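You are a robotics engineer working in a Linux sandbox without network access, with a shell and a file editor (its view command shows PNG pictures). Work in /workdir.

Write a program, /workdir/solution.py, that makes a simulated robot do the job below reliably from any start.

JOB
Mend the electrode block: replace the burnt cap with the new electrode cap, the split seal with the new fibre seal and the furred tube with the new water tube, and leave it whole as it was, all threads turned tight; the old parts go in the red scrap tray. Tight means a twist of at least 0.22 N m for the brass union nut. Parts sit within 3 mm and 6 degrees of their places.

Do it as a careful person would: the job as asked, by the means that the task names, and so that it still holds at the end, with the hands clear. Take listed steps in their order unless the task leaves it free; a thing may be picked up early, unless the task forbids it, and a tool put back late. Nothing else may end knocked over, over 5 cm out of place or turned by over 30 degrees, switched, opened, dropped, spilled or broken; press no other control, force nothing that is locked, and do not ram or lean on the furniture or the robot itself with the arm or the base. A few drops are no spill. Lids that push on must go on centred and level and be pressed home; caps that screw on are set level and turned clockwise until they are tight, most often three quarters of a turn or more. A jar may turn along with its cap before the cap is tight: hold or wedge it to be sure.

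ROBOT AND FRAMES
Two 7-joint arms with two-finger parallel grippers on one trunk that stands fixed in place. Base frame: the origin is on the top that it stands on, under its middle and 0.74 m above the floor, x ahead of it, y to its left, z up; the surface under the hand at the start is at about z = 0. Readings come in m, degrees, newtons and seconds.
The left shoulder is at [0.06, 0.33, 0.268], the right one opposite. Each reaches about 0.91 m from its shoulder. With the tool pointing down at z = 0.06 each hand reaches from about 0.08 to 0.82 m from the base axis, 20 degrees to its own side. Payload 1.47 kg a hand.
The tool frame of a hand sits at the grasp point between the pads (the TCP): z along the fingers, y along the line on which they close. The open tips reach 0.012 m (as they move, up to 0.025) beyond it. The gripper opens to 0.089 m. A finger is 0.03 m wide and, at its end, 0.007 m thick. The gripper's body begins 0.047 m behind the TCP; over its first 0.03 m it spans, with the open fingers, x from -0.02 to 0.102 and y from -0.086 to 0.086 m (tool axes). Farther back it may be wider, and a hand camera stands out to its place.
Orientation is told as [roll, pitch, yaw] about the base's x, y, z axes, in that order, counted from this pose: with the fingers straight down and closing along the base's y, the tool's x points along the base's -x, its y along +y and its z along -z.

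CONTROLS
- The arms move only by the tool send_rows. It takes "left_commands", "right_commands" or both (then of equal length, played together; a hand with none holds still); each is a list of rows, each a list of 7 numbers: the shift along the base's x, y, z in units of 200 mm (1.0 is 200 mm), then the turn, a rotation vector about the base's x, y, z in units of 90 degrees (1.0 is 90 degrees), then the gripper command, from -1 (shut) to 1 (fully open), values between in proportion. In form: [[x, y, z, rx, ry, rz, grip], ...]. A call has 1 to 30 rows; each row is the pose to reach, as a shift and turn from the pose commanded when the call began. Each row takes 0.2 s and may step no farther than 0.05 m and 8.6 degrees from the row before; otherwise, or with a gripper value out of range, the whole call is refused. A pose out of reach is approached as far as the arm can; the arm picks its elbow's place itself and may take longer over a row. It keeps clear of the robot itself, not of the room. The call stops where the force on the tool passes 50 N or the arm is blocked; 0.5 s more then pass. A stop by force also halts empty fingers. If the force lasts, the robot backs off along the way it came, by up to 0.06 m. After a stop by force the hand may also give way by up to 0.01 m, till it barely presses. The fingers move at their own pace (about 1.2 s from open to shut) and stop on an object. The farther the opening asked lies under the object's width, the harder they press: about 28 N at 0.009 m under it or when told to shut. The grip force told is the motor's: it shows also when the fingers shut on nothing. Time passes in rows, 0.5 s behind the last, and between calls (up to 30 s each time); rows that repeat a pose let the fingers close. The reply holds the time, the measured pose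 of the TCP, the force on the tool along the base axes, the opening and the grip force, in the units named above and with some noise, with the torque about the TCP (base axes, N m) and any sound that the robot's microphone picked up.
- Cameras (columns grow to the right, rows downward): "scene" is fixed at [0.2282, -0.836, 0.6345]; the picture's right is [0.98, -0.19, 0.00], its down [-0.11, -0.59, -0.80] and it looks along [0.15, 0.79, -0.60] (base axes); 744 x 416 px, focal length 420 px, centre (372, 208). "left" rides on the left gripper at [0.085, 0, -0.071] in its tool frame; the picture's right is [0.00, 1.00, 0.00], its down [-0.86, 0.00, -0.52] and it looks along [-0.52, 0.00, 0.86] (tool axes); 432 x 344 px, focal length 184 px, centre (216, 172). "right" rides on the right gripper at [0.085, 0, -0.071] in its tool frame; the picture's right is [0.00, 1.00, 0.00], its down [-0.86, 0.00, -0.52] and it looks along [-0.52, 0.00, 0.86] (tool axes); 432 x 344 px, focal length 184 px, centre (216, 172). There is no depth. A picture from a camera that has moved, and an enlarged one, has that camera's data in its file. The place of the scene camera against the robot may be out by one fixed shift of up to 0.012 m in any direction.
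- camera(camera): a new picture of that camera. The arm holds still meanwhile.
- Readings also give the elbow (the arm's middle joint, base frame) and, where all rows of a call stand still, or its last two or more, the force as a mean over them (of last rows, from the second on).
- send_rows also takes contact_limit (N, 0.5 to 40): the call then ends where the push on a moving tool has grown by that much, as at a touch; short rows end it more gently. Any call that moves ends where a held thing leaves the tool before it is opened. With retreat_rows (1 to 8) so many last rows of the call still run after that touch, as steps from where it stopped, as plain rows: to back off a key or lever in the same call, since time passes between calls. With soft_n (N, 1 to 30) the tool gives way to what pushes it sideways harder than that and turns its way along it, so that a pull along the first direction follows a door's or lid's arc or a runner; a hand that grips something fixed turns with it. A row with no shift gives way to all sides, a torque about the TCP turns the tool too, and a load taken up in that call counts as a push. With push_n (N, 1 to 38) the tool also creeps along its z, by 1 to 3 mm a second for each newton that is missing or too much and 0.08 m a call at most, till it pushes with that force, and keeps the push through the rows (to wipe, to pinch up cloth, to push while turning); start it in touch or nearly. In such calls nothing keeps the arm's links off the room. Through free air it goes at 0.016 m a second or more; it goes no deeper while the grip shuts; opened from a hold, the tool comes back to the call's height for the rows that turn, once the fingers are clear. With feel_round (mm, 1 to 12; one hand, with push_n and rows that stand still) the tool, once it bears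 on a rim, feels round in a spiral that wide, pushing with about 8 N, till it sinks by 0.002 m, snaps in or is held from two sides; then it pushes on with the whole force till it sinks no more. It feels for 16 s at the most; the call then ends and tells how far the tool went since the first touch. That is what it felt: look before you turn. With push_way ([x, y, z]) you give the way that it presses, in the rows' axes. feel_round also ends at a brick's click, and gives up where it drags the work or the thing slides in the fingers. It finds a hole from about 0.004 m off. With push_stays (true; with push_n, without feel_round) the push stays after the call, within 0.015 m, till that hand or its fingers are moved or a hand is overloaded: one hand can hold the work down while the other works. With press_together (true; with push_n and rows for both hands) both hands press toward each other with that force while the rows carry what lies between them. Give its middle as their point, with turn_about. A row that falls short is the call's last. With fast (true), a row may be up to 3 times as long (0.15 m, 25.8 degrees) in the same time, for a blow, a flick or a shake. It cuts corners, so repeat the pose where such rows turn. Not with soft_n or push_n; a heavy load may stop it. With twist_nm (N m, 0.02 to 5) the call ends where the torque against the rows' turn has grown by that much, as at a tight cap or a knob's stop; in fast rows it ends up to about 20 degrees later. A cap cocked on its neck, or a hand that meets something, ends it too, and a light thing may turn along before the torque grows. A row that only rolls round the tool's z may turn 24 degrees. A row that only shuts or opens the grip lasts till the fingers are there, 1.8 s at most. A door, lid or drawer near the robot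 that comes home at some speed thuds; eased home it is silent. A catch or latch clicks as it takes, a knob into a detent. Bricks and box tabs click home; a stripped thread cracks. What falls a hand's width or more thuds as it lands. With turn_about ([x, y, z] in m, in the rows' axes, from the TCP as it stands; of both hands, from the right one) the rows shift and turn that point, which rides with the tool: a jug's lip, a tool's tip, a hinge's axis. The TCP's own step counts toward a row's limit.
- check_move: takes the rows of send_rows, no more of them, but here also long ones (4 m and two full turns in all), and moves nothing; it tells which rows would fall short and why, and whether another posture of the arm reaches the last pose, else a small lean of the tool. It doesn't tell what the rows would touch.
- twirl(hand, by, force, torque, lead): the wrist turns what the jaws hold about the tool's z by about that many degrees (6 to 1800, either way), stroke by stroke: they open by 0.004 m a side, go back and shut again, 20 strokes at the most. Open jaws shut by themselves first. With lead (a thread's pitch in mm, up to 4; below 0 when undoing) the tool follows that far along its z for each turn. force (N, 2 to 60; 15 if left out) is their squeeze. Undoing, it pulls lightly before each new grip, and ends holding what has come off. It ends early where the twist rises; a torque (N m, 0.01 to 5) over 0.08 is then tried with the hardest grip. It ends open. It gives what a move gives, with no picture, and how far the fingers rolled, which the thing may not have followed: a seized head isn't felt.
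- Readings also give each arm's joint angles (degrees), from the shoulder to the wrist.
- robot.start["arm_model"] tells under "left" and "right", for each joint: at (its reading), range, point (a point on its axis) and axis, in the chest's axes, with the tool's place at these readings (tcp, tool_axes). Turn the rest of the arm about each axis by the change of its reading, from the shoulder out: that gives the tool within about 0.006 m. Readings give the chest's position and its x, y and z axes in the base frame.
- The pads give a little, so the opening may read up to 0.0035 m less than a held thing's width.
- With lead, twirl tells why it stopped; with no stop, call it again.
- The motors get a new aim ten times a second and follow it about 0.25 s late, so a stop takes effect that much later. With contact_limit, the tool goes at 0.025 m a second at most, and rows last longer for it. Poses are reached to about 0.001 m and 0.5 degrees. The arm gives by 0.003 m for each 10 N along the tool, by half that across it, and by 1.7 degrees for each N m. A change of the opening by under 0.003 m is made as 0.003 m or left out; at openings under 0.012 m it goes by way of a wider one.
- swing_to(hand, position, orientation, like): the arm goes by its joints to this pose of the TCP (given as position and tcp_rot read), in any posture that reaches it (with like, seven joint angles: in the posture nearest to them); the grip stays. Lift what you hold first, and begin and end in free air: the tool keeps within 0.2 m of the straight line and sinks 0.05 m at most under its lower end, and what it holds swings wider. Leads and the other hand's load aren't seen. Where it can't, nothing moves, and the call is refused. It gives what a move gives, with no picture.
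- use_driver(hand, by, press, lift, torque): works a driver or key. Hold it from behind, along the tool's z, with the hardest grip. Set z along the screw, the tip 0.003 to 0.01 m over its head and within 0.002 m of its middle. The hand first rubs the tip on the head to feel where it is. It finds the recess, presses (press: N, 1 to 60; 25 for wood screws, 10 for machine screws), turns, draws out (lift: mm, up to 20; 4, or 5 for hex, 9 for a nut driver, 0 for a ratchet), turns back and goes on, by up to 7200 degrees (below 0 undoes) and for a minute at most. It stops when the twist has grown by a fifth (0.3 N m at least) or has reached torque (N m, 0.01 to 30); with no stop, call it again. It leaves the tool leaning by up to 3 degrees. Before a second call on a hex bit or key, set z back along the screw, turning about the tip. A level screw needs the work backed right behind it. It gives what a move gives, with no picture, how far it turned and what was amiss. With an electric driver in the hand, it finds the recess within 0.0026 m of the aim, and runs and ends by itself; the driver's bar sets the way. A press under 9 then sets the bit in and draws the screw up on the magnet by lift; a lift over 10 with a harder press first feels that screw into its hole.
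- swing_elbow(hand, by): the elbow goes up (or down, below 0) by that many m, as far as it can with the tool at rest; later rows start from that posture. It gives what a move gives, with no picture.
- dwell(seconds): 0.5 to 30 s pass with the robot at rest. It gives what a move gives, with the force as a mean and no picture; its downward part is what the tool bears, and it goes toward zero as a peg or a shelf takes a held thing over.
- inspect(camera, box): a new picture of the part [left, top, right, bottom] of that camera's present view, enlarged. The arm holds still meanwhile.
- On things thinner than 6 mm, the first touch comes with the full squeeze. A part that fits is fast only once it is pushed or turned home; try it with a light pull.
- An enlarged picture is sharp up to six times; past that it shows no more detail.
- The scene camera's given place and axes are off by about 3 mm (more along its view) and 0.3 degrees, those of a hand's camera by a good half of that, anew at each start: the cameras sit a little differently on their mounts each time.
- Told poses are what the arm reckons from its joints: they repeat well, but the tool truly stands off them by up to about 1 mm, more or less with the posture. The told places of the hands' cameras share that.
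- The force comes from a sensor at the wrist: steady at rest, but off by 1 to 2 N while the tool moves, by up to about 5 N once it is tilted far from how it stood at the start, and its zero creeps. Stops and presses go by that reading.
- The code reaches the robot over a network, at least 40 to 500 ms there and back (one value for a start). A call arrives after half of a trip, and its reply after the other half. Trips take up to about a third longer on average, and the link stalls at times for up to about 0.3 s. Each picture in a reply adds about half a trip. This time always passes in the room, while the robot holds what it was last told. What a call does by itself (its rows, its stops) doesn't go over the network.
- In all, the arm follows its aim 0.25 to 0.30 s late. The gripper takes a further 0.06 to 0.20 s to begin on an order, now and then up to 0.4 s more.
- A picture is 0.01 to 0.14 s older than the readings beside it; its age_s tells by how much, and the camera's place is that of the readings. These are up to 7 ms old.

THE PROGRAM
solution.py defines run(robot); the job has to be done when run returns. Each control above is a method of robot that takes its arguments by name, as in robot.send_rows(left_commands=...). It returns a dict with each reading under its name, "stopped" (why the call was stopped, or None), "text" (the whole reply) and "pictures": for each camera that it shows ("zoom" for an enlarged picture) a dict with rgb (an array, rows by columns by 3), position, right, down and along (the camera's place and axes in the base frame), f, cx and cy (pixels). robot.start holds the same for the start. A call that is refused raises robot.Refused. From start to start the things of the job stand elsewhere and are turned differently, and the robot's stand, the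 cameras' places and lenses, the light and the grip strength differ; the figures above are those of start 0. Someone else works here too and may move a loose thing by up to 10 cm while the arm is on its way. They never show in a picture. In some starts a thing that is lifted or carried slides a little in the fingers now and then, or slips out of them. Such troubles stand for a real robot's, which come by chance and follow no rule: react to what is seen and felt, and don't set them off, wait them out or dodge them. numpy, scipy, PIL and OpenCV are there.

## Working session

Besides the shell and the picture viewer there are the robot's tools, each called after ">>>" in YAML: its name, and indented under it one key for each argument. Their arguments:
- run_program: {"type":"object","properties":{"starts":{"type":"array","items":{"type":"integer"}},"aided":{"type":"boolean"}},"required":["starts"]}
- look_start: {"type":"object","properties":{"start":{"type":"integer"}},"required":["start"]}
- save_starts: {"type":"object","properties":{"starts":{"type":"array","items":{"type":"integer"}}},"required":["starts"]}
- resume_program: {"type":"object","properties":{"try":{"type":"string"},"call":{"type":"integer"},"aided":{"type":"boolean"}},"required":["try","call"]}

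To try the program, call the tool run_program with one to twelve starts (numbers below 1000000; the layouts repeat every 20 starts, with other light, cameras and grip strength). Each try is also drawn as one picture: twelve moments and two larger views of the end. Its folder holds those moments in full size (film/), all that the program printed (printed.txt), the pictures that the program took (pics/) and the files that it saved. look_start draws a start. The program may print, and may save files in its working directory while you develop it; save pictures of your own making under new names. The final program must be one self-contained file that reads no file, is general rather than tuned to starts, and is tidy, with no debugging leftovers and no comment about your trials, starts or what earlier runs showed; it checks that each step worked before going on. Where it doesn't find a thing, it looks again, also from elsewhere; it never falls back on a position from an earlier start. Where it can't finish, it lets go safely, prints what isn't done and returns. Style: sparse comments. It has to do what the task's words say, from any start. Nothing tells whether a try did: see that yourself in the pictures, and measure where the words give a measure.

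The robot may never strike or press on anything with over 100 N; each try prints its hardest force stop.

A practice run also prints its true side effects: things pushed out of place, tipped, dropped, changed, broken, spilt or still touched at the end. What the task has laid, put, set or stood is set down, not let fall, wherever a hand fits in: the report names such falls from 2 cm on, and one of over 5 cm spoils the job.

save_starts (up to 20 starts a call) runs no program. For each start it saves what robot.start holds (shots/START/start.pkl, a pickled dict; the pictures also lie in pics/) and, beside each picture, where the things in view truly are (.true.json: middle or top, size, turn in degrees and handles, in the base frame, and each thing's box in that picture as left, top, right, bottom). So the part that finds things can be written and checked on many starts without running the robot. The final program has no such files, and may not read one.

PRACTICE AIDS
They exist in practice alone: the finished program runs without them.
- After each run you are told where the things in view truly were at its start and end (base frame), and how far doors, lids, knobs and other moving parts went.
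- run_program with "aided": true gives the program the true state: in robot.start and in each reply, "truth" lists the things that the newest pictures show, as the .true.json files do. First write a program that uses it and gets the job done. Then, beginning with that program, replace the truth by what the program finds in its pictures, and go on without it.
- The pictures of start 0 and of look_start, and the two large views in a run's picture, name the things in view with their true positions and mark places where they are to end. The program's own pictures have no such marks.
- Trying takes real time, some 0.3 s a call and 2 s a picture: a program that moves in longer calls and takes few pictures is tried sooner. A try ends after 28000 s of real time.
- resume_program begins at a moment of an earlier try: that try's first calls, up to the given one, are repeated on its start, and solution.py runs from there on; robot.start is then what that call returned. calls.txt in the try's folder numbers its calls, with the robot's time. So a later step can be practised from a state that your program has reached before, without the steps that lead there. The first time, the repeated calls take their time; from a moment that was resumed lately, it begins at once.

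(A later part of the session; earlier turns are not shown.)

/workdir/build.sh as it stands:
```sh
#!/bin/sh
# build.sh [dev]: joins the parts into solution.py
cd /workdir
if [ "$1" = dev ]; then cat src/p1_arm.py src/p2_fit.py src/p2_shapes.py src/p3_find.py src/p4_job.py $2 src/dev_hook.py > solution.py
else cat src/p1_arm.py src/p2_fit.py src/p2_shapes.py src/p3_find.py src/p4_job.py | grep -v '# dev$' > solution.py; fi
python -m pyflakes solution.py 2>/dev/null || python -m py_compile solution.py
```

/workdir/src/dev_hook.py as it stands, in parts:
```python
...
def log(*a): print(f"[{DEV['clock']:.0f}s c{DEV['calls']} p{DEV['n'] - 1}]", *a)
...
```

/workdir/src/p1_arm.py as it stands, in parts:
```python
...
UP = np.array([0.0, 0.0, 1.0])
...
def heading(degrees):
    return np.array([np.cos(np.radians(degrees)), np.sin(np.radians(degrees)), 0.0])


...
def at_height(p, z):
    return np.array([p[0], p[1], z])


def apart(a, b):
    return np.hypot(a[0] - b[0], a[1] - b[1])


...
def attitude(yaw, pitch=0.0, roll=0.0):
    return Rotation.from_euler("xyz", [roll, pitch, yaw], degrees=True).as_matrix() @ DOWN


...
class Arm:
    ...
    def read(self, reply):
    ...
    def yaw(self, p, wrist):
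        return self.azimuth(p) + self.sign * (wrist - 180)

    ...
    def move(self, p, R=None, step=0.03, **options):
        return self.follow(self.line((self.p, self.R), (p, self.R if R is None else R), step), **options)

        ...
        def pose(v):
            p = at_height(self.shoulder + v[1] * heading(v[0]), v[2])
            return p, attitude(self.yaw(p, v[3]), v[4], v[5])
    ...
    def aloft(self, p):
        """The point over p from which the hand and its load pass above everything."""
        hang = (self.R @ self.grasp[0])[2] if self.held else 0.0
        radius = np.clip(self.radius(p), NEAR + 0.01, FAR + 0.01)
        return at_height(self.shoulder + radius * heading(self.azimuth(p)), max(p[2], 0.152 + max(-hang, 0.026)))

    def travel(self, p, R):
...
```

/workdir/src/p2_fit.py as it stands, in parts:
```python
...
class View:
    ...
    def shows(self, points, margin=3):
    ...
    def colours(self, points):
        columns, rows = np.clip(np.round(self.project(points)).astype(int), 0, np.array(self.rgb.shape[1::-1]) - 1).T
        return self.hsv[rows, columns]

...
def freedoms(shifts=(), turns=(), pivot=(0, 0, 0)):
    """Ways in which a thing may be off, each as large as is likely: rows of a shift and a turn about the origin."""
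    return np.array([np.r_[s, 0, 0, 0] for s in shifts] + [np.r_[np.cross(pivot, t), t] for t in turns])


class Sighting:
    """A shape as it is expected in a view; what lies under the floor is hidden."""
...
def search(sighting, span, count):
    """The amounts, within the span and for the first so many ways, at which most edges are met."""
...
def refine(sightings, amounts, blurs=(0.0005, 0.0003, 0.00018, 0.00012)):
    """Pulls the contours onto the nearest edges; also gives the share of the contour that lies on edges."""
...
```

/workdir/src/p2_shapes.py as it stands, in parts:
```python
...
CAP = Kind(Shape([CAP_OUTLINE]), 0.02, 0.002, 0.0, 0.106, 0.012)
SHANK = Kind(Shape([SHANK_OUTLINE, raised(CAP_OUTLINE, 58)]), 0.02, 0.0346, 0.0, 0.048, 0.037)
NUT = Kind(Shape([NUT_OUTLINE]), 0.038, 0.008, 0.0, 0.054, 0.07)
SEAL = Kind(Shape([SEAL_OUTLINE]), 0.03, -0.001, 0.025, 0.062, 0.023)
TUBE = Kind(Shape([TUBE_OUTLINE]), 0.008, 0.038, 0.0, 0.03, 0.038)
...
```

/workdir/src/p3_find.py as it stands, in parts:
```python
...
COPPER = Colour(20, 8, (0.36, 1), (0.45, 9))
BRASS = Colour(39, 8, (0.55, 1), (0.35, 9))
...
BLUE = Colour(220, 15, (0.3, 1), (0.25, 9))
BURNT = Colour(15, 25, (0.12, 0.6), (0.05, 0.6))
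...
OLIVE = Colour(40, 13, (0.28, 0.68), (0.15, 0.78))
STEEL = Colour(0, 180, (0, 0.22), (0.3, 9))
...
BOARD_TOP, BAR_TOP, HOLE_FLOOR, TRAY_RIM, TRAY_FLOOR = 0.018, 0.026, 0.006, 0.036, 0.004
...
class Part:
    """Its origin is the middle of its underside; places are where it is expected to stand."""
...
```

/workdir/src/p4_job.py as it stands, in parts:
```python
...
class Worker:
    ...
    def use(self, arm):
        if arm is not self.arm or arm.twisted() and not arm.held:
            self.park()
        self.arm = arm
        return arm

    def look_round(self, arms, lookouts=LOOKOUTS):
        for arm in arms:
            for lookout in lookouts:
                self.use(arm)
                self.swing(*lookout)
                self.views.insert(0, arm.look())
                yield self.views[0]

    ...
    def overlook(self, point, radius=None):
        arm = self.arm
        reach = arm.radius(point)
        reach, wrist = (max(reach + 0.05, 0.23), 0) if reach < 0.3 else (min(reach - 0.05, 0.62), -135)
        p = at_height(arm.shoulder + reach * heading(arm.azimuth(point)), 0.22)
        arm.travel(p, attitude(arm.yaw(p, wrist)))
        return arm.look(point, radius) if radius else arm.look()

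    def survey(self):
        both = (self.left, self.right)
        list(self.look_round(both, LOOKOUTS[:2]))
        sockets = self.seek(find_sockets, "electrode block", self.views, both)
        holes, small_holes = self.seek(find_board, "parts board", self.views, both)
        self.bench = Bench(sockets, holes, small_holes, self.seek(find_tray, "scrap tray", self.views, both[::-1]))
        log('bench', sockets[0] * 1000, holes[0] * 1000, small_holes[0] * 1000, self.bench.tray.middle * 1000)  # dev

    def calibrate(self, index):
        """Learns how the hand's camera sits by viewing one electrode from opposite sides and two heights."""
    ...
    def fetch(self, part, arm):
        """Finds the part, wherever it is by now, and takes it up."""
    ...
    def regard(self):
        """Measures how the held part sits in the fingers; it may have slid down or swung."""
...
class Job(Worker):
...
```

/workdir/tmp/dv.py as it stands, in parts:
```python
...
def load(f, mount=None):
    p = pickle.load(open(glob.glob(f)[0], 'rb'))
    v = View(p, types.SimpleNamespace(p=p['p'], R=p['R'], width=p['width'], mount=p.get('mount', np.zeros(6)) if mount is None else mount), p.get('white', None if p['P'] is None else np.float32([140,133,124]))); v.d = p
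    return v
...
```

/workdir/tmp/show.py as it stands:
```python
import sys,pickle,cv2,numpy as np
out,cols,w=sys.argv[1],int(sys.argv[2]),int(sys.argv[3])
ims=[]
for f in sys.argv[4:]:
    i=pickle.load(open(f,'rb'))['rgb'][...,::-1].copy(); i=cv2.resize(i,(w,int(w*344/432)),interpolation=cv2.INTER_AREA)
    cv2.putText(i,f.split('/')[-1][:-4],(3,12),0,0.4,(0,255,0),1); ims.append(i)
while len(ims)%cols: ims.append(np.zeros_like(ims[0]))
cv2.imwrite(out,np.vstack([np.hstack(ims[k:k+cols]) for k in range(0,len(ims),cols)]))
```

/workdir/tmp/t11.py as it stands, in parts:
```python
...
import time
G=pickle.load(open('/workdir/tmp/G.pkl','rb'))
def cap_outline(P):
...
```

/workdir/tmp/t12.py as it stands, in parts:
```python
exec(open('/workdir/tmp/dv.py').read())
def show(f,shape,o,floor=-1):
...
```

```bash
cd /workdir && grep -v colour runs/023_start24/printed.txt | cut -c1-190 | head -62; mkdir -p keep && cp solution.py keep/v1_dev.py && cp -r src keep/src_v1
```

```text
[32s c10 p3] bench [350.18  54.45   0.  ] [450.68 399.5   18.  ] [405.77 273.08  18.  ] [ 226.81 -271.31   32.  ]
[46s c19 p7] calibrate right [349.59  54.45  -0.04] [ 3.2  -0.63 -1.25] [ 0.09 -0.07 -0.01] 0.68
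[54s c21 p8] locate right [349.15  54.37 106.02] off [-0.44 -0.08  0.02] q 0.76
[58s c24 p8] grip burnt cap 0.0196 28.2
[60s c25 p8] send_rows ['heard: pop']
[71s c29 p9] lower burnt cap True [ 0.24 -0.12 -0.28]
[71s c30 p10] red 0.6111111111111112
[92s c42 p14] calibrate left [350.78 -15.44   0.04] [-1.2   1.28  1.03] [ 0.15  0.1  -0.08] 0.63
[97s c46 p16] locate left [350.99  54.36   0.01] off [-0.27 -0.19  0.01] q 0.58
[104s c50 p18] locate left [236.01 -54.79   0.01] off [ 1.11 -0.49  0.01] q 0.81
[109s c53 p18] grip new cap 0.0196 27.7
[113s c56 p19] regard new cap was [-0.49  0.   27.59] [0.2 0. ] seen [-0.72  0.04 27.8 ] [0.53 0.04] q [0.88 0.83 0.53 0.52 0.8  0.77]
[118s c61 p19] insert new cap None [-0.11  0.14  7.08]
[120s c62 p19] insert new cap {'force': 8, 'soft_n': 1} [ 0.36 -0.01  0.88]
[122s c63 p19] send_rows ['heard: snap']
[130s c69 p20] locate left [351.7   54.45 106.14] off [0.71 0.08 0.12] q 0.72
[133s c71 p21] locate left [471.77 220.51  18.14] off [-0.87 -0.34  0.14] q 1.0
[142s c75 p23] locate left [350.93 -15.37   0.33] off [0.15 0.07 0.33] q 0.48
[153s c79 p24] locate left [351.02 -15.48  54.21] off [ 0.09 -0.11 -0.12] q 0.55
[164s c86 p24] undo 0 [-1.6 -1.6 -0.5] [ 0.03  0.07 -0.04] 0.0376 [ 25.9   9.9  24.2 131.3  -6.   39.7 142.9]
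[172s c88 p24] undo 1 [-2.8  1.3  0.8] [-0.02 -0.04 -0.04] 0.0376 [ 27.3   9.5  22.8 131.4  -5.6  39.8 150. ]
[180s c90 p24] undo 2 [-1.9 -1.2 -0.1] [-0.04  0.02 -0.02] 0.0376 [ 27.    9.2  23.1 131.5  -5.8  39.8 149.9]
[188s c92 p24] undo 3 [-1.8 -1.7  0. ] [-0.08  0.06  0.01] 0.038 [ 26.2   9.1  23.9 131.4  -5.5  40.  149.9]
[202s c96 p24] lower nut True [-0.44 -0.35  0.  ]
[206s c99 p25] locate left [351.1  -14.98  48.39] off [0.17 0.38 0.06] q 0.57
[211s c102 p25] grip shank 0.0196 28.1
[217s c105 p26] regard shank was [-0.01  0.   59.81] [ 0.1 -0. ] seen [ 0.67 -0.49 60.76] [-0.91 -0.18] q [0.61 0.56 0.39 0.33 0.53 0.48]
[222s c109 p26] insert shank None [ 0.03 -0.31 -0.36]
[234s c114 p27] worn? split seal 0.896969696969697 0.0
[235s c116 p28] locate right [350.2  -15.08  61.97] off [-0.73  0.29 -0.37] q 0.65
[241s c121 p28] grip split seal 0.0288 10.9
[253s c126 p29] send_rows ["right hand out of reach, approached as far as the arm can: row 7 (row 7: the arm would meet the robot's body; short by 0.007 m and 0.0 degrees)"]
[253s c126 p29] lower split seal True [0.68 0.77 0.87]
[253s c127 p30] red 1.0
[270s c135 p32] locate left [276.4  317.25  25.66] off [-0.21  0.06 -0.34] q 0.71
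[276s c140 p32] grip seal 0.0295 14.0
[284s c143 p33] regard seal was [-0.57  0.   23.74] [0.1 0. ] seen [-1.42 -0.21 21.77] [-0.34  0.48] q [0.79 0.74 0.21 0.04 0.75 0.69]
[288s c145 p33] insert seal None [-0.19  0.35  1.9 ]
[289s c146 p33] worn? furred tube 0.0 0.8130081300813008
[290s c148 p34] locate left [350.61 -15.67  30.38] off [-0.32 -0.31  0.05] q 0.95
[292s c150 p35] locate left [351.23 -14.89  61.95] off [ 0.3   0.47 -0.39] q 0.59
[295s c152 p36] locate left [472.17 220.83   5.92] off [ 0.4   0.32 -0.08] q 0.59
[300s c155 p36] grip shank 0.0196 28.0
[305s c158 p37] regard shank was [ 0.01 -0.   59.48] [ 0.2 -0. ] seen [-0.07  0.31 59.43] [-0.24 -0.11] q [0.71 0.67 0.35 0.33 0.64 0.6 ]
[313s c163 p37] insert shank None [ 0.54  0.33 -0.26]
[317s c166 p38] locate left [229.16 -20.46  -0.21] off [-0.84 -0.46 -0.21] q 0.72
[322s c169 p38] grip nut 0.038 27.1
[326s c172 p39] regard nut was [-0.34 -0.   32.41] [-0.1 -0. ] seen [-0.26  0.54 32.28] [ 0.07 -0.19] q [0.86 0.81 0.2  0.14 0.78 0.73]
[335s c176 p39] insert nut None [-0.14  0.61 -0.82]
[347s c181 p39] screw 0 False -147.1 [-3.2  0.7  1. ] [-0.07 -0.01  0.01] 0.0376 13.1
[358s c186 p39] screw 1 False -150.2 [ 0.  -0.4  0.5] [-0.03  0.04  0.04] 0.0376 13.7
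[369s c190 p39] screw 2 False -151.0 [-2.7  0.2  1.5] [-0.06  0.02  0.03] 0.038 13.2
[378s c194 p39] screw 3 True -44.1 [0.3 0.2 0.8] [-0.05  0.08 -0.07] 0.0376 13.6
[382s c199 p39] twists [0.   0.   0.25 0.25 0.37 0.35]
[386s c202 p40] locate left [350.8  -15.32  54.15] off [-0.13  0.05 -0.18] q 0.52
[395s c206 p42] locate left [350.93 -85.64   0.53] off [ 0.64 -0.2   0.53] q 0.55
[396s c208 p43] locate left [350.68 -85.5   54.36] off [-0.25  0.14 -0.16] q 0.58
[405s c212 p43] undo 0 [-3.1 -1.1  0.4] [-0.23  0.   -0.02] 0.0376 [ 54.4  17.7   0.6 119.2   0.3  42.9 139.5]
[414s c215 p43] undo 1 [-2.6 -1.3  0.4] [-0.07  0.03 -0.01] 0.0376 [ 55.1  17.8   0.  118.5   0.3  43.9 150.1]
[422s c217 p43] undo 2 [-3.  -0.9  0.9] [-0.15 -0.02 -0.02] 0.0376 [ 54.6  17.9   0.5 118.    0.   44.8 150.3]
[431s c220 p43] undo 3 [-1.3 -1.8 -0.2] [-0.13  0.06  0.01] 0.038 [ 54.6  17.2   0.5 118.9   0.   43.7 149.7]
[445s c224 p43] lower nut True [-0.02  0.26  0.5 ]
```

View /workdir/runs/023_start24/film.png

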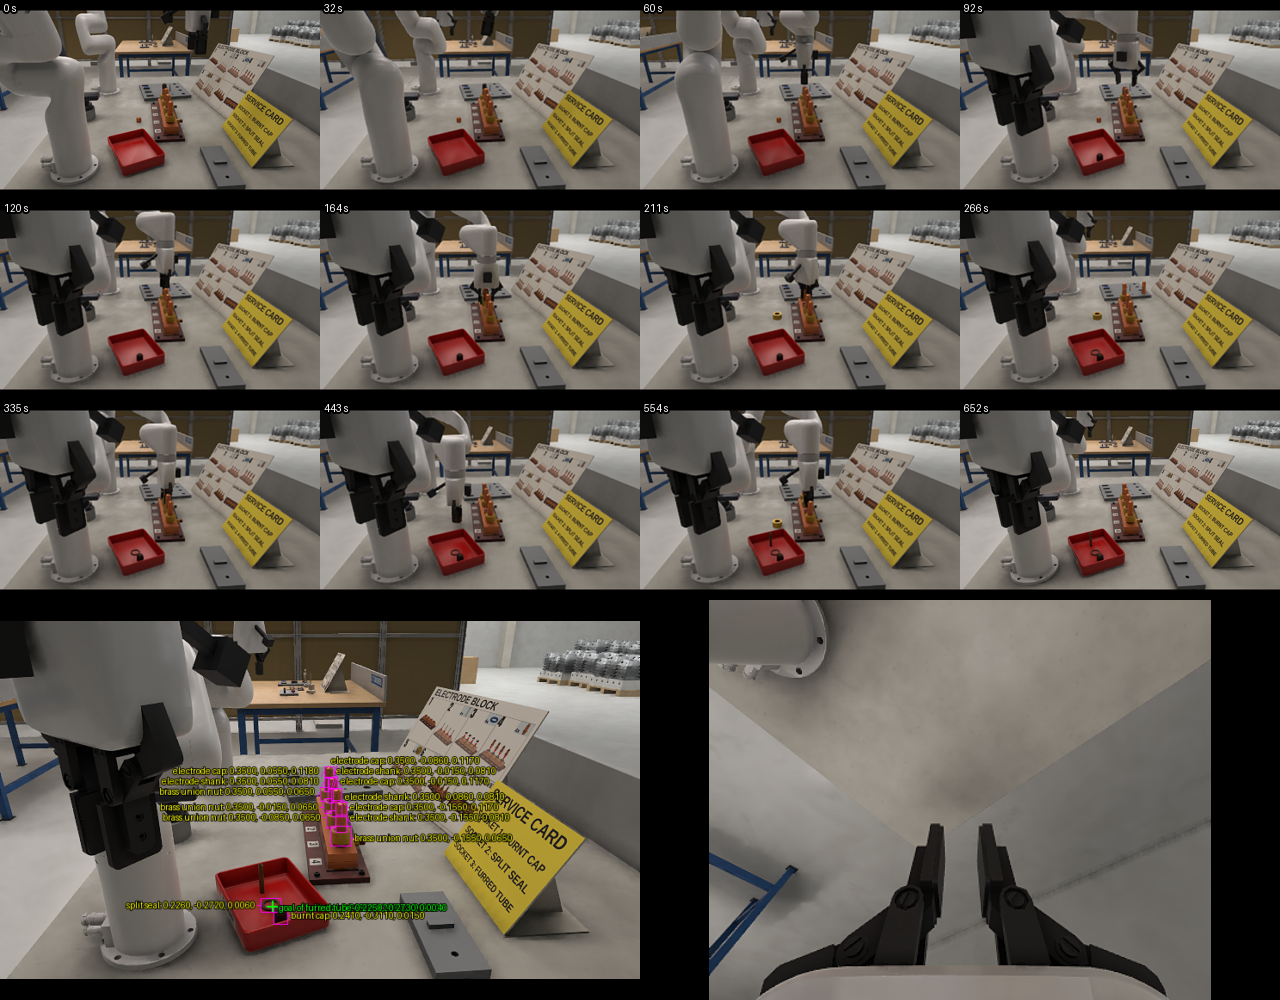

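```bash
cd /workdir
cat > tmp/e2.py <<'E'


def run(robot):
    job = Job(robot)
    job.survey()
    b = job.bench
    arm = job.use(job.left)
    job.calibrate(2)
    def drop(part, x, y):
        job.fetch(part, arm)
        p = arm.aloft(np.array([x, y, 0.0]))
        arm.travel(p + [0.02, 0.02, 0], attitude(arm.yaw(p, -110)))
        arm.held, arm.opening = None, part.width + 0.012
        arm.move(p - [0.02, 0.02, 0], step=0.02)
        job.overlook(at_height(p, 0))
        log('dropped', part.name)
    s = b.sockets
    drop(Part("new cap", CAP, COPPER), s[0][0] - 0.09, s[0][1] - 0.03)
    drop(Part("burnt cap", CAP, BURNT, [s[0] + UP * CAP.seat]), s[0][0] - 0.07, s[0][1] - 0.19)
    drop(Part("nut", NUT, BRASS, [s[2] + UP * NUT.seat]), s[0][0] - 0.15, s[0][1] - 0.12)
    drop(Part("shank", SHANK, COPPER, [s[2] + UP * SHANK.seat]), s[0][0] + 0.07, s[0][1] + 0.06)
    drop(Part("furred tube", TUBE, OLIVE, [s[2] + UP * TUBE.seat]), s[0][0] - 0.16, s[0][1] + 0.02)
    drop(Part("seal", SEAL, BLUE, [s[2] + UP * SEAL.seat]), s[0][0] - 0.01, s[0][1] - 0.11)
    drop(Part("tube", TUBE, STEEL, [at_height(h, HOLE_FLOOR) for h in b.small_holes]), s[0][0] - 0.03, s[0][1] + 0.08)
    list(job.look_round([arm]))
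    pickle.dump((b.sockets, b.holes, b.small_holes, tuple(b.tray), arm.mount), open('state.pkl', 'wb'))
E
./build.sh dev tmp/e2.py
```

```text
(no output)
```

>>> run_program:
  starts: [24,25]
  aided: true

```text
start 24: the program ran to its end; ended at 229 s after 118 calls; force stops 0; side effects: block burnt was dropped, not set down; block furred was dropped, not set down; picture: runs/024_start24/film.png
truly, at the start (base frame, m): electrode shank middle [0.35, 0.055, 0.081], turned -90.0 degrees; fibre seal middle [0.275, 0.318, 0.028], turned -83.0 degrees; electrode shank middle [0.35, -0.015, 0.081], turned -90.0 degrees; water tube middle [0.404, 0.273, 0.032], turned -83.0 degrees; electrode shank middle [0.35, -0.085, 0.081], turned -90.0 degrees; electrode shank middle [0.35, -0.155, 0.081], turned -90.0 degrees; brass union nut middle [0.35, 0.055, 0.065], turned -90.0 degrees; electrode cap middle [0.235, -0.054, 0.011], turned -165.0 degrees; brass union nut middle [0.35, -0.015, 0.065], turned -90.0 degrees; electrode cap middle [0.35, -0.015, 0.117], turned -90.0 degrees; brass union nut middle [0.35, -0.085, 0.065], turned -90.0 degrees; electrode cap middle [0.35, -0.085, 0.117], turned -90.0 degrees; brass union nut middle [0.35, -0.155, 0.065], turned -90.0 degrees; electrode cap middle [0.35, -0.155, 0.117], turned -90.0 degrees; burnt cap middle [0.35, 0.055, 0.117], turned -90.0 degrees; scrap tray top [0.225, -0.273, 0.004], turned -68.0 degrees
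truly, at the end (base frame, m): electrode shank middle [0.35, 0.055, 0.081], turned -90.0 degrees; fibre seal middle [0.275, 0.318, 0.028], turned -83.0 degrees; electrode shank middle [0.35, -0.015, 0.081], turned -90.0 degrees; water tube middle [0.324, 0.137, 0.026], turned -94.0 degrees; fibre seal middle [0.34, -0.049, 0.048], turned 93.0 degrees; electrode shank middle [0.418, 0.078, 0.013], turned 7.0 degrees; electrode shank middle [0.35, -0.155, 0.081], turned -90.0 degrees; brass union nut middle [0.35, 0.055, 0.065], turned -90.0 degrees; electrode cap middle [0.045, 0.2, 0.011], turned -136.0 degrees; brass union nut middle [0.35, -0.015, 0.065], turned -90.0 degrees; electrode cap middle [0.35, -0.015, 0.117], turned -90.0 degrees; brass union nut middle [0.191, 0.031, 0.011], turned -97.0 degrees; electrode cap middle [0.412, 0.043, 0.01], turned 7.0 degrees; brass union nut middle [0.35, -0.155, 0.065], turned -90.0 degrees; electrode cap middle [0.35, -0.155, 0.117], turned -90.0 degrees; burnt cap middle [0.3, -0.116, 0.023], turned -81.0 degrees
[32s c10 p3] bench [350.19  54.55   0.  ] [450.8  399.35  18.  ] [405.66 273.01  18.  ] [ 226.79 -271.63   32.  ]
[50s c21 p7] calibrate left [350.64 -85.58   0.03] [-1.07  1.34  0.9 ] [ 0.16  0.11 -0.04] 0.65
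[65s c27 p9] locate left [235.71 -54.72   0.02] off [ 0.81 -0.62  0.02] q 0.81
[65s c27 p9]    colour new cap 1.0
[70s c30 p9] grip new cap 0.0196 27.6
[75s c33 p9] send_rows ['heard: thud, thud']
[77s c35 p10] dropped new cap
[79s c37 p11] locate left [350.95  54.45 106.04] off [-0.71  0.04  0.04] q 0.73
[79s c37 p11]    colour burnt cap 1.0
[83s c40 p11] grip burnt cap 0.0196 27.7
[85s c41 p11] send_rows ['heard: pop']
[88s c43 p11] send_rows ['heard: thud']
[90s c45 p12] dropped burnt cap
[94s c47 p13] locate left [351.01 -85.47  54.  ] off [0.37 0.11 0.  ] q 0.55
[94s c47 p13]    colour nut 0.64
[102s c51 p13] undo 0 [-3.2 -1.1  0.2] [-0.05 -0.02 -0.03] 0.038 [ 43.6  18.   11.9 119.4  -5.3  42.7 137. ]
[110s c53 p13] undo 1 [-2.7 -1.9 -0.4] [ 0.01  0.   -0.02] 0.0376 [ 45.1  17.5  10.4 119.6  -4.5  42.6 149.6]
[119s c56 p13] undo 2 [-3.2 -1.2  0. ] [-0.06 -0.01 -0.04] 0.038 [ 45.7  17.6   9.8 119.   -4.1  43.4 149.8]
[127s c58 p13] undo 3 [-2.5 -1.7 -0.2] [-0.05  0.05  0.  ] 0.0376 [ 45.5  17.5   9.7 119.   -3.   43.5 148.9]
[139s c62 p13] send_rows ['heard: thud']
[141s c64 p14] dropped nut
[144s c66 p15] locate left [350.86 -84.73  48.12] off [0.23 0.85 0.12] q 0.52
[144s c66 p15]    colour shank 1.0
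[150s c69 p15] grip shank 0.0196 27.7
[156s c72 p15] send_rows ['heard: thud']
[158s c74 p16] dropped shank
[160s c76 p17] locate left [350.76 -85.69  30.02] off [ 0.12 -0.11  0.02] q 0.99
[160s c76 p17]    colour furred tube 0.97
[165s c79 p17] grip furred tube 0.0076 28.0
[171s c82 p17] send_rows ['heard: thud']
[174s c84 p18] dropped furred tube
[179s c86 p19] locate left [350.95 -84.67  61.62] off [ 0.31  0.91 -0.38] q 0.65
[179s c86 p19]    colour seal 0.99
[182s c89 p19] grip seal 0.0284 9.6
[189s c94 p20] dropped seal
[193s c96 p21] locate left [405.04 272.55   6.06] off [-0.62 -0.46  0.06] q 0.99
[193s c96 p21]    colour tube 1.0
[197s c99 p21] grip tube 0.0079 28.3
[203s c102 p21] send_rows ['heard: thud']
[205s c104 p22] dropped tube

start 25: the program ran to its end; ended at 237 s after 118 calls; force stops 0; side effects: block burnt on the floor; block burnt was dropped, not set down; block furred was dropped, not set down; picture: runs/024_start25/film.png
truly, at the start (base frame, m): electrode shank middle [0.4, 0.105, 0.081], turned -90.0 degrees; fibre seal middle [0.221, 0.365, 0.028], turned -85.0 degrees; electrode shank middle [0.4, 0.035, 0.081], turned -90.0 degrees; water tube middle [0.348, 0.316, 0.032], turned -85.0 degrees; electrode shank middle [0.4, -0.035, 0.081], turned -90.0 degrees; electrode shank middle [0.4, -0.105, 0.081], turned -90.0 degrees; brass union nut middle [0.4, 0.105, 0.065], turned -90.0 degrees; electrode cap middle [0.226, 0.052, 0.011], turned -164.0 degrees; brass union nut middle [0.4, 0.035, 0.065], turned -90.0 degrees; electrode cap middle [0.4, 0.035, 0.117], turned -90.0 degrees; brass union nut middle [0.4, -0.035, 0.065], turned -90.0 degrees; electrode cap middle [0.4, -0.035, 0.117], turned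 -90.0 degrees; brass union nut middle [0.4, -0.105, 0.065], turned -90.0 degrees; electrode cap middle [0.4, -0.105, 0.117], turned -90.0 degrees; burnt cap middle [0.4, 0.105, 0.117], turned -90.0 degrees; scrap tray top [0.288, -0.273, 0.004], turned -108.0 degrees
truly, at the end (base frame, m): electrode shank middle [0.4, 0.105, 0.081], turned -90.0 degrees; fibre seal middle [0.221, 0.365, 0.028], turned -85.0 degrees; electrode shank middle [0.4, 0.035, 0.081], turned -90.0 degrees; water tube middle [0.345, 0.201, 0.004], turned 101.0 degrees; electrode shank middle [0.482, 0.177, 0.034], turned -94.0 degrees; electrode shank middle [0.4, -0.105, 0.081], turned -90.0 degrees; brass union nut middle [0.4, 0.105, 0.065], turned -90.0 degrees; electrode cap middle [0.327, 0.096, 0.011], turned -158.0 degrees; brass union nut middle [0.4, 0.035, 0.065], turned -90.0 degrees; electrode cap middle [0.4, 0.035, 0.117], turned -90.0 degrees; brass union nut middle [0.246, 0.055, 0.011], turned 103.0 degrees; electrode cap middle [0.482, 0.177, 0.069], turned -94.0 degrees; brass union nut middle [0.4, -0.105, 0.065], turned -90.0 degrees; electrode cap middle [0.4, -0.105, 0.117], turned -90.0 degrees; furred tube middle [0.254, 0.141, 0.026], turned -42.0 degrees; scrap tray top [0.288, -0.273, 0.004], turned -108.0 degrees
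[32s c10 p3] bench [401.21 102.88   0.  ] [396.36 441.42  18.  ] [347.51 316.47  18.  ] [ 289.96 -272.2    32.  ]
[50s c20 p7] calibrate left [398.24 -33.62  -0.06] [ 0.17  1.09 -1.82] [-0.04  0.14 -0.01] 0.63
[65s c26 p9] locate left [225.46  52.97   0.08] off [ 1.77 -1.42  0.08] q 0.77
[65s c26 p9]    colour new cap 1.0
[70s c29 p9] grip new cap 0.0196 27.6
[75s c32 p9] send_rows ['heard: thud']
[77s c34 p10] dropped new cap
[80s c36 p11] locate left [398.71 105.61 106.08] off [-0.51 -0.77  0.08] q 0.7
[80s c36 p11]    colour burnt cap 1.0
[84s c39 p11] grip burnt cap 0.02 28.2
[86s c40 p11] send_rows ['heard: pop']
[89s c42 p11] send_rows ['heard: thud, thud']
[91s c43 p11] send_rows ['heard: thud, thud, thud, thud']
[91s c44 p12] dropped burnt cap
[95s c46 p13] locate left [398.91 -34.55  54.19] off [ 0.66 -0.93  0.19] q 0.54
[95s c46 p13]    colour nut 0.65
[104s c50 p13] undo 0 [1.  0.7 0.3] [ 0.04 -0.21  0.02] 0.0376 [ 31.5  16.5  15.8 121.9  -6.5  41.7 137.6]
[113s c53 p13] undo 1 [1.6 0.5 0.4] [-0.09  0.01  0.01] 0.0376 [ 33.5  16.7  14.  120.7  -6.1  43.7 149.7]
[121s c55 p13] undo 2 [ 1.6 -2.4  0.3] [-0.04  0.02 -0.03] 0.0372 [ 32.4  16.5  15.2 120.8  -6.8  43.7 150.4]
[129s c57 p13] undo 3 [-0.2  0.6  0.6] [-0.05 -0.02  0.  ] 0.0376 [ 35.2  16.1  12.3 120.9  -5.5  43.6 149.4]
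[141s c61 p13] send_rows ['heard: thud']
[143s c63 p14] dropped nut
[146s c65 p15] locate left [398.51 -34.38  48.14] off [ 0.26 -0.77  0.14] q 0.47
[146s c65 p15]    colour shank 1.0
[153s c69 p15] grip shank 0.0196 28.0
[159s c72 p15] send_rows ['heard: thud']
[161s c74 p16] dropped shank
[164s c76 p17] locate left [398.68 -34.63  30.04] off [ 0.43 -1.01  0.04] q 0.98
[164s c76 p17]    colour furred tube 0.91
[169s c79 p17] grip furred tube 0.0076 28.0
[175s c82 p17] send_rows ['heard: thud']
[179s c84 p18] dropped furred tube
[183s c86 p19] locate left [399.04 -33.69  61.96] off [ 0.79 -0.07 -0.04] q 0.67
[183s c86 p19]    colour seal 0.99
[187s c89 p19] grip seal 0.0288 10.3
[194s c94 p20] dropped seal
[198s c96 p21] locate left [345.96 316.17   6.06] off [-1.55 -0.3   0.06] q 0.96
[198s c96 p21]    colour tube 0.99
[202s c99 p21] grip tube 0.008 28.0
[208s c102 p21] send_rows ['heard: thud']
[210s c104 p22] dropped tube
```

```bash
cd /workdir && R=runs/024_start24; Q=runs/024_start25; python tmp/show.py tmp/a.png 4 432 $R/010_* $R/012_* $R/016_* $R/018_* $R/020_* $R/022_* $R/024_* $R/027_* $Q/012_* $Q/018_* $Q/020_* $Q/022_*; python - <<'E'
import pickle,glob
for r in ('24','25'):
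  for f in sorted(glob.glob(f'/workdir/runs/024_start{r}/0[12]*_[ol][vo][eo]*.pkl')):
    d=pickle.load(open(f,'rb'))
    t=d['truth']; t=t if isinstance(t,list) else t.get('left',t)
    print(f[-20:-4],[(x['name'][-6:],[round(v*1000) for v in x.get('middle',[0])]) for x in t if 'middle' in x and x['middle'][2]<0.05 and 'tray' not in x['name']])
E
```

```text
t24/010_overlook []
t24/012_overlook []
t24/014_overlook []
t24/016_overlook []
t24/018_overlook []
t24/020_overlook []
t24/022_overlook []
4/023_look_round []
4/024_look_round []
4/025_look_round []
4/026_look_round []
4/027_look_round []
4/028_look_round []
4/029_look_round []
t25/010_overlook []
t25/012_overlook []
t25/014_overlook []
t25/016_overlook []
t25/018_overlook []
t25/020_overlook []
t25/022_overlook []
5/023_look_round []
5/024_look_round []
5/025_look_round []
5/026_look_round []
5/027_look_round []
5/028_look_round []
5/029_look_round []
```

View /workdir/tmp/a.png

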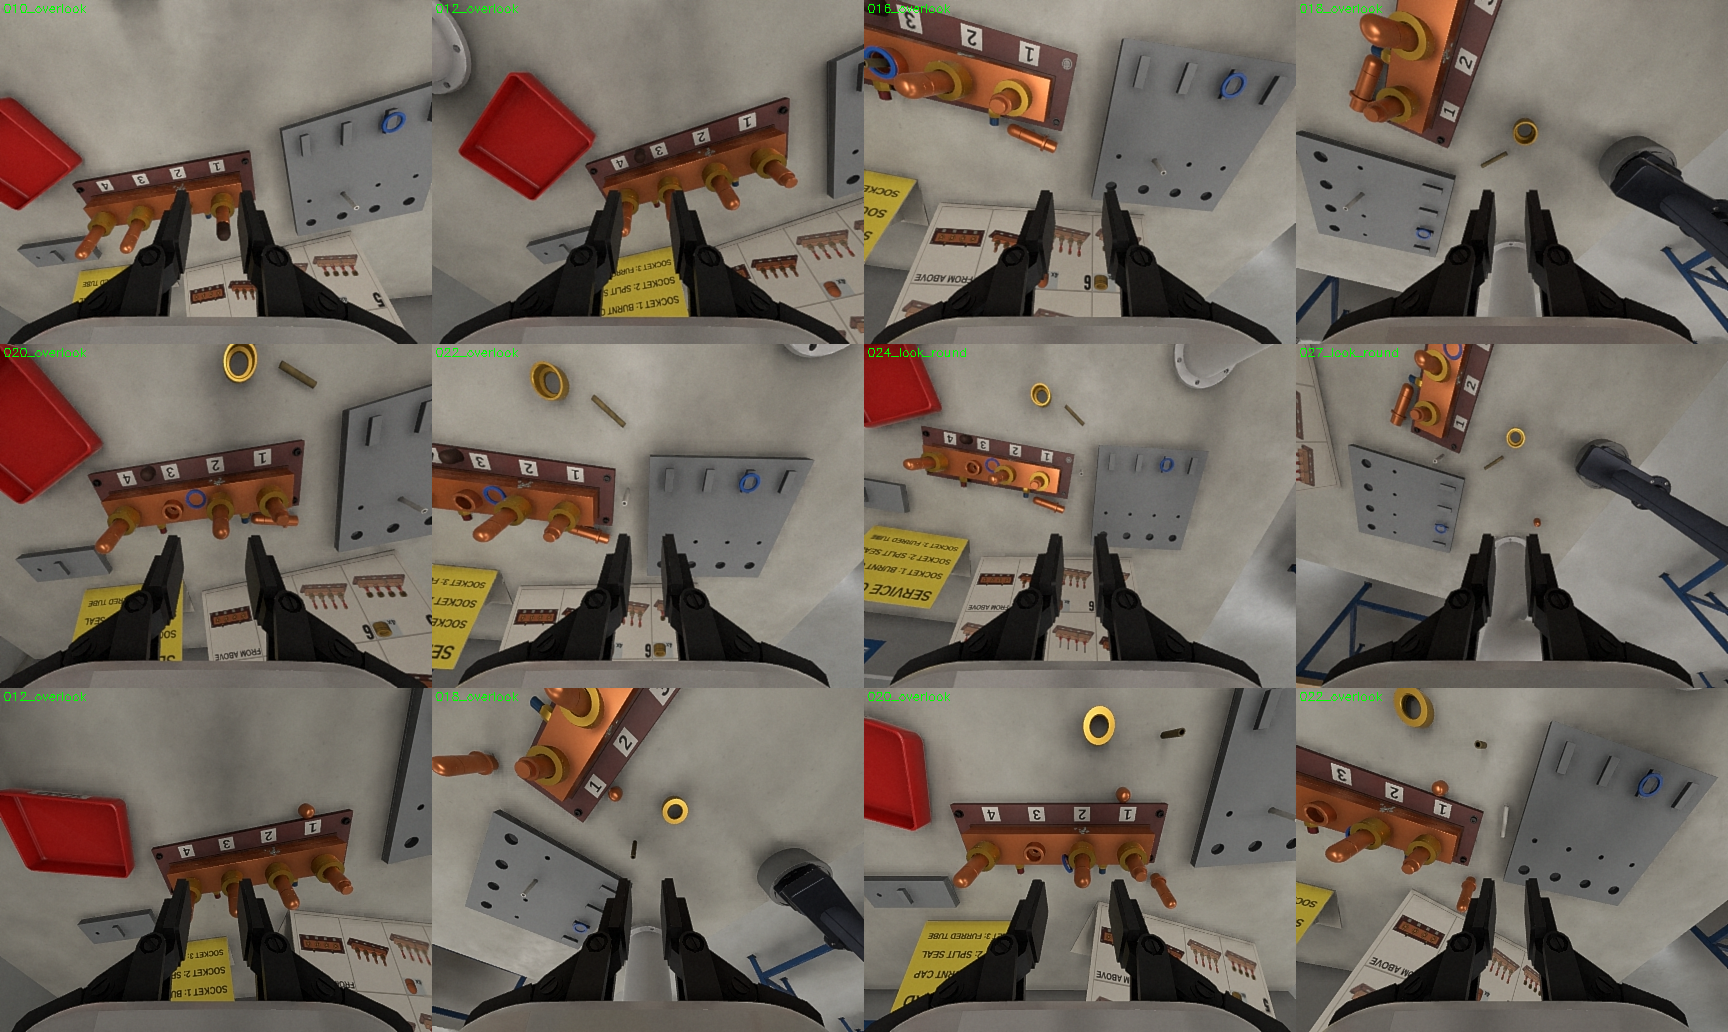

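```bash
cd /workdir
cat > tmp/t13.py <<'E'
exec(open('/workdir/tmp/dv.py').read())
G=pickle.load(open('/workdir/tmp/G.pkl','rb'))
L,Rr=np.array([.06,.33]),np.array([.06,-.33])
for n,s in (('scrap tray',Rr),('fibre seal',L),('water tube',L),('electrode cap',L),('burnt cap',Rr)):
    print(n,np.sort([round(apart(g[n][0],s)*1000) for g in G.values()]))
print([tuple((g['electrode cap'][0][:2]-g['burnt cap'][0][:2]).round(2)) for g in G.values()].__repr__().replace('np.float64',''))
K={'new cap':CAP,'shank':SHANK,'nut':NUT,'seal':SEAL,'tube':TUBE}
for f in sorted(glob.glob('/workdir/runs/023_start24/*regard.pkl')):
    v=load(f); p,R,_=v.hand; g=v.d['grasp']; sh=K[v.d['held']].shape; x,y,z=R.T; o=p+R@g[0]; a=R@g[1]
    out=[]
    for sz in (0.0002,0.003):
        ways=freedoms([sz*UP,0.0005*x,0.0005*y],[0.05*y,0.01*x],p+.016*z)
        s=Sighting(sh,v,o,a,ways[[3,1,0,2,4]]); am,q=refine([s],search(s,.002,2)); oo,aa=s.pose(am)
        out+=[R.T@(oo-o)*1000,np.degrees(R.T@aa)[:2],round(q,2)]
    print(v.d['held'],*out)
v=load('/workdir/runs/023_start24/010*'); sp=np.array([.241,-.311,.004]); ring=sp+.026*np.array([heading(a) for a in range(0,360,10)])
print(v.shows(ring).astype(int)); print(v.colours(ring)[v.shows(ring)].T)
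E
python tmp/t13.py
```

```text
scrap tray [175 175 177 194 200 201 214 216 226 228 230 235 249 250 253 261 283 318 324 366]
fibre seal [141 165 175 186 198 205 206 215 220 223 240 241 245 262 262 264 273 273 280 290]
water tube [270 276 288 298 313 321 332 333 337 349 349 350 356 367 374 387 397 399 399 402]
electrode cap [119 136 142 149 160 267 285 317 324 328 345 422 449 559 577 579 582 583 647 670]
burnt cap [413 413 443 477 477 482 482 514 514 523 552 552 552 552 592 592 592 592 609 634]
[((-0.14), (0.05)), ((0.11), (-0.2)), ((-0.2), (0.26)), ((-0.09), (-0.15)), ((-0.12), (-0.11)), ((-0.17), (-0.05)), ((-0.25), (-0.03)), ((0.1), (-0.18)), ((-0.23), (0.22)), ((0.15), (-0.2)), ((-0.14), (-0.0)), ((-0.23), (-0.06)), ((-0.23), (0.1)), ((0.14), (-0.0)), ((-0.18), (-0.06)), ((-0.17), (-0.13)), ((0.09), (0.03)), ((0.17), (-0.11)), ((-0.11), (0.04)), ((-0.3), (0.13))]
new cap [-0.12  0.05  0.05] [0.67 0.02] 0.89 [-0.23  0.04  0.21] [0.53 0.04] 0.88
shank [ 0.97 -0.49  0.28] [-0.54 -0.18] 0.59 [ 0.68 -0.49  0.96] [-0.91 -0.18] 0.61
seal [-1.8  -0.16 -0.26] [5.63 0.25] 0.55 [-0.85 -0.21 -1.97] [-0.34  0.48] 0.79
shank [-0.08  0.31 -0.02] [-0.26 -0.11] 0.72 [-0.07  0.31 -0.05] [-0.24 -0.11] 0.71
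nut [ 0.01  0.54 -0.07] [ 0.09 -0.19] 0.87 [ 0.07  0.54 -0.13] [ 0.07 -0.19] 0.86
shank [ 0.69 -0.71 -0.01] [-0.9   0.09] 0.62 [ 0.7  -0.7  -0.04] [-0.88  0.09] 0.62
tube [-0.47  0.4   0.02] [ 0.47 -0.39] 0.75 [-0.52  0.4   0.11] [ 0.44 -0.38] 0.74
shank [ 0.17  0.25 -0.21] [-1.03 -0.27] 0.65 [ 0.24  0.26 -0.51] [-0.74 -0.27] 0.64
nut [ 0.05 -0.17  0.12] [0.01 0.31] 0.87 [-0.05 -0.18  0.22] [0.04 0.32] 0.88
[1 1 1 1 1 0 0 0 0 0 0 0 0 1 1 1 1 1 0 0 0 0 0 0 0 0 0 1 1 1 1 1 1 1 1 1]
[[  0.84   1.08   1.05   0.69   1.23 359.57 355.36  17.18  11.66  11.     0.94   1.35   0.82 359.64   0.64   1.45   0.95   0.84   1.06]
 [  0.92   0.91   0.89   0.87   0.85   0.82   0.47   0.48   0.42   0.63   0.71   0.78   0.9    0.93   0.93   0.94   0.94   0.93   0.92]
 [  0.64   0.62   0.59   0.56   0.54   0.12   0.02   0.05   0.07   0.04   0.34   0.34   0.38   0.44   0.5    0.57   0.6    0.64   0.65]]
```

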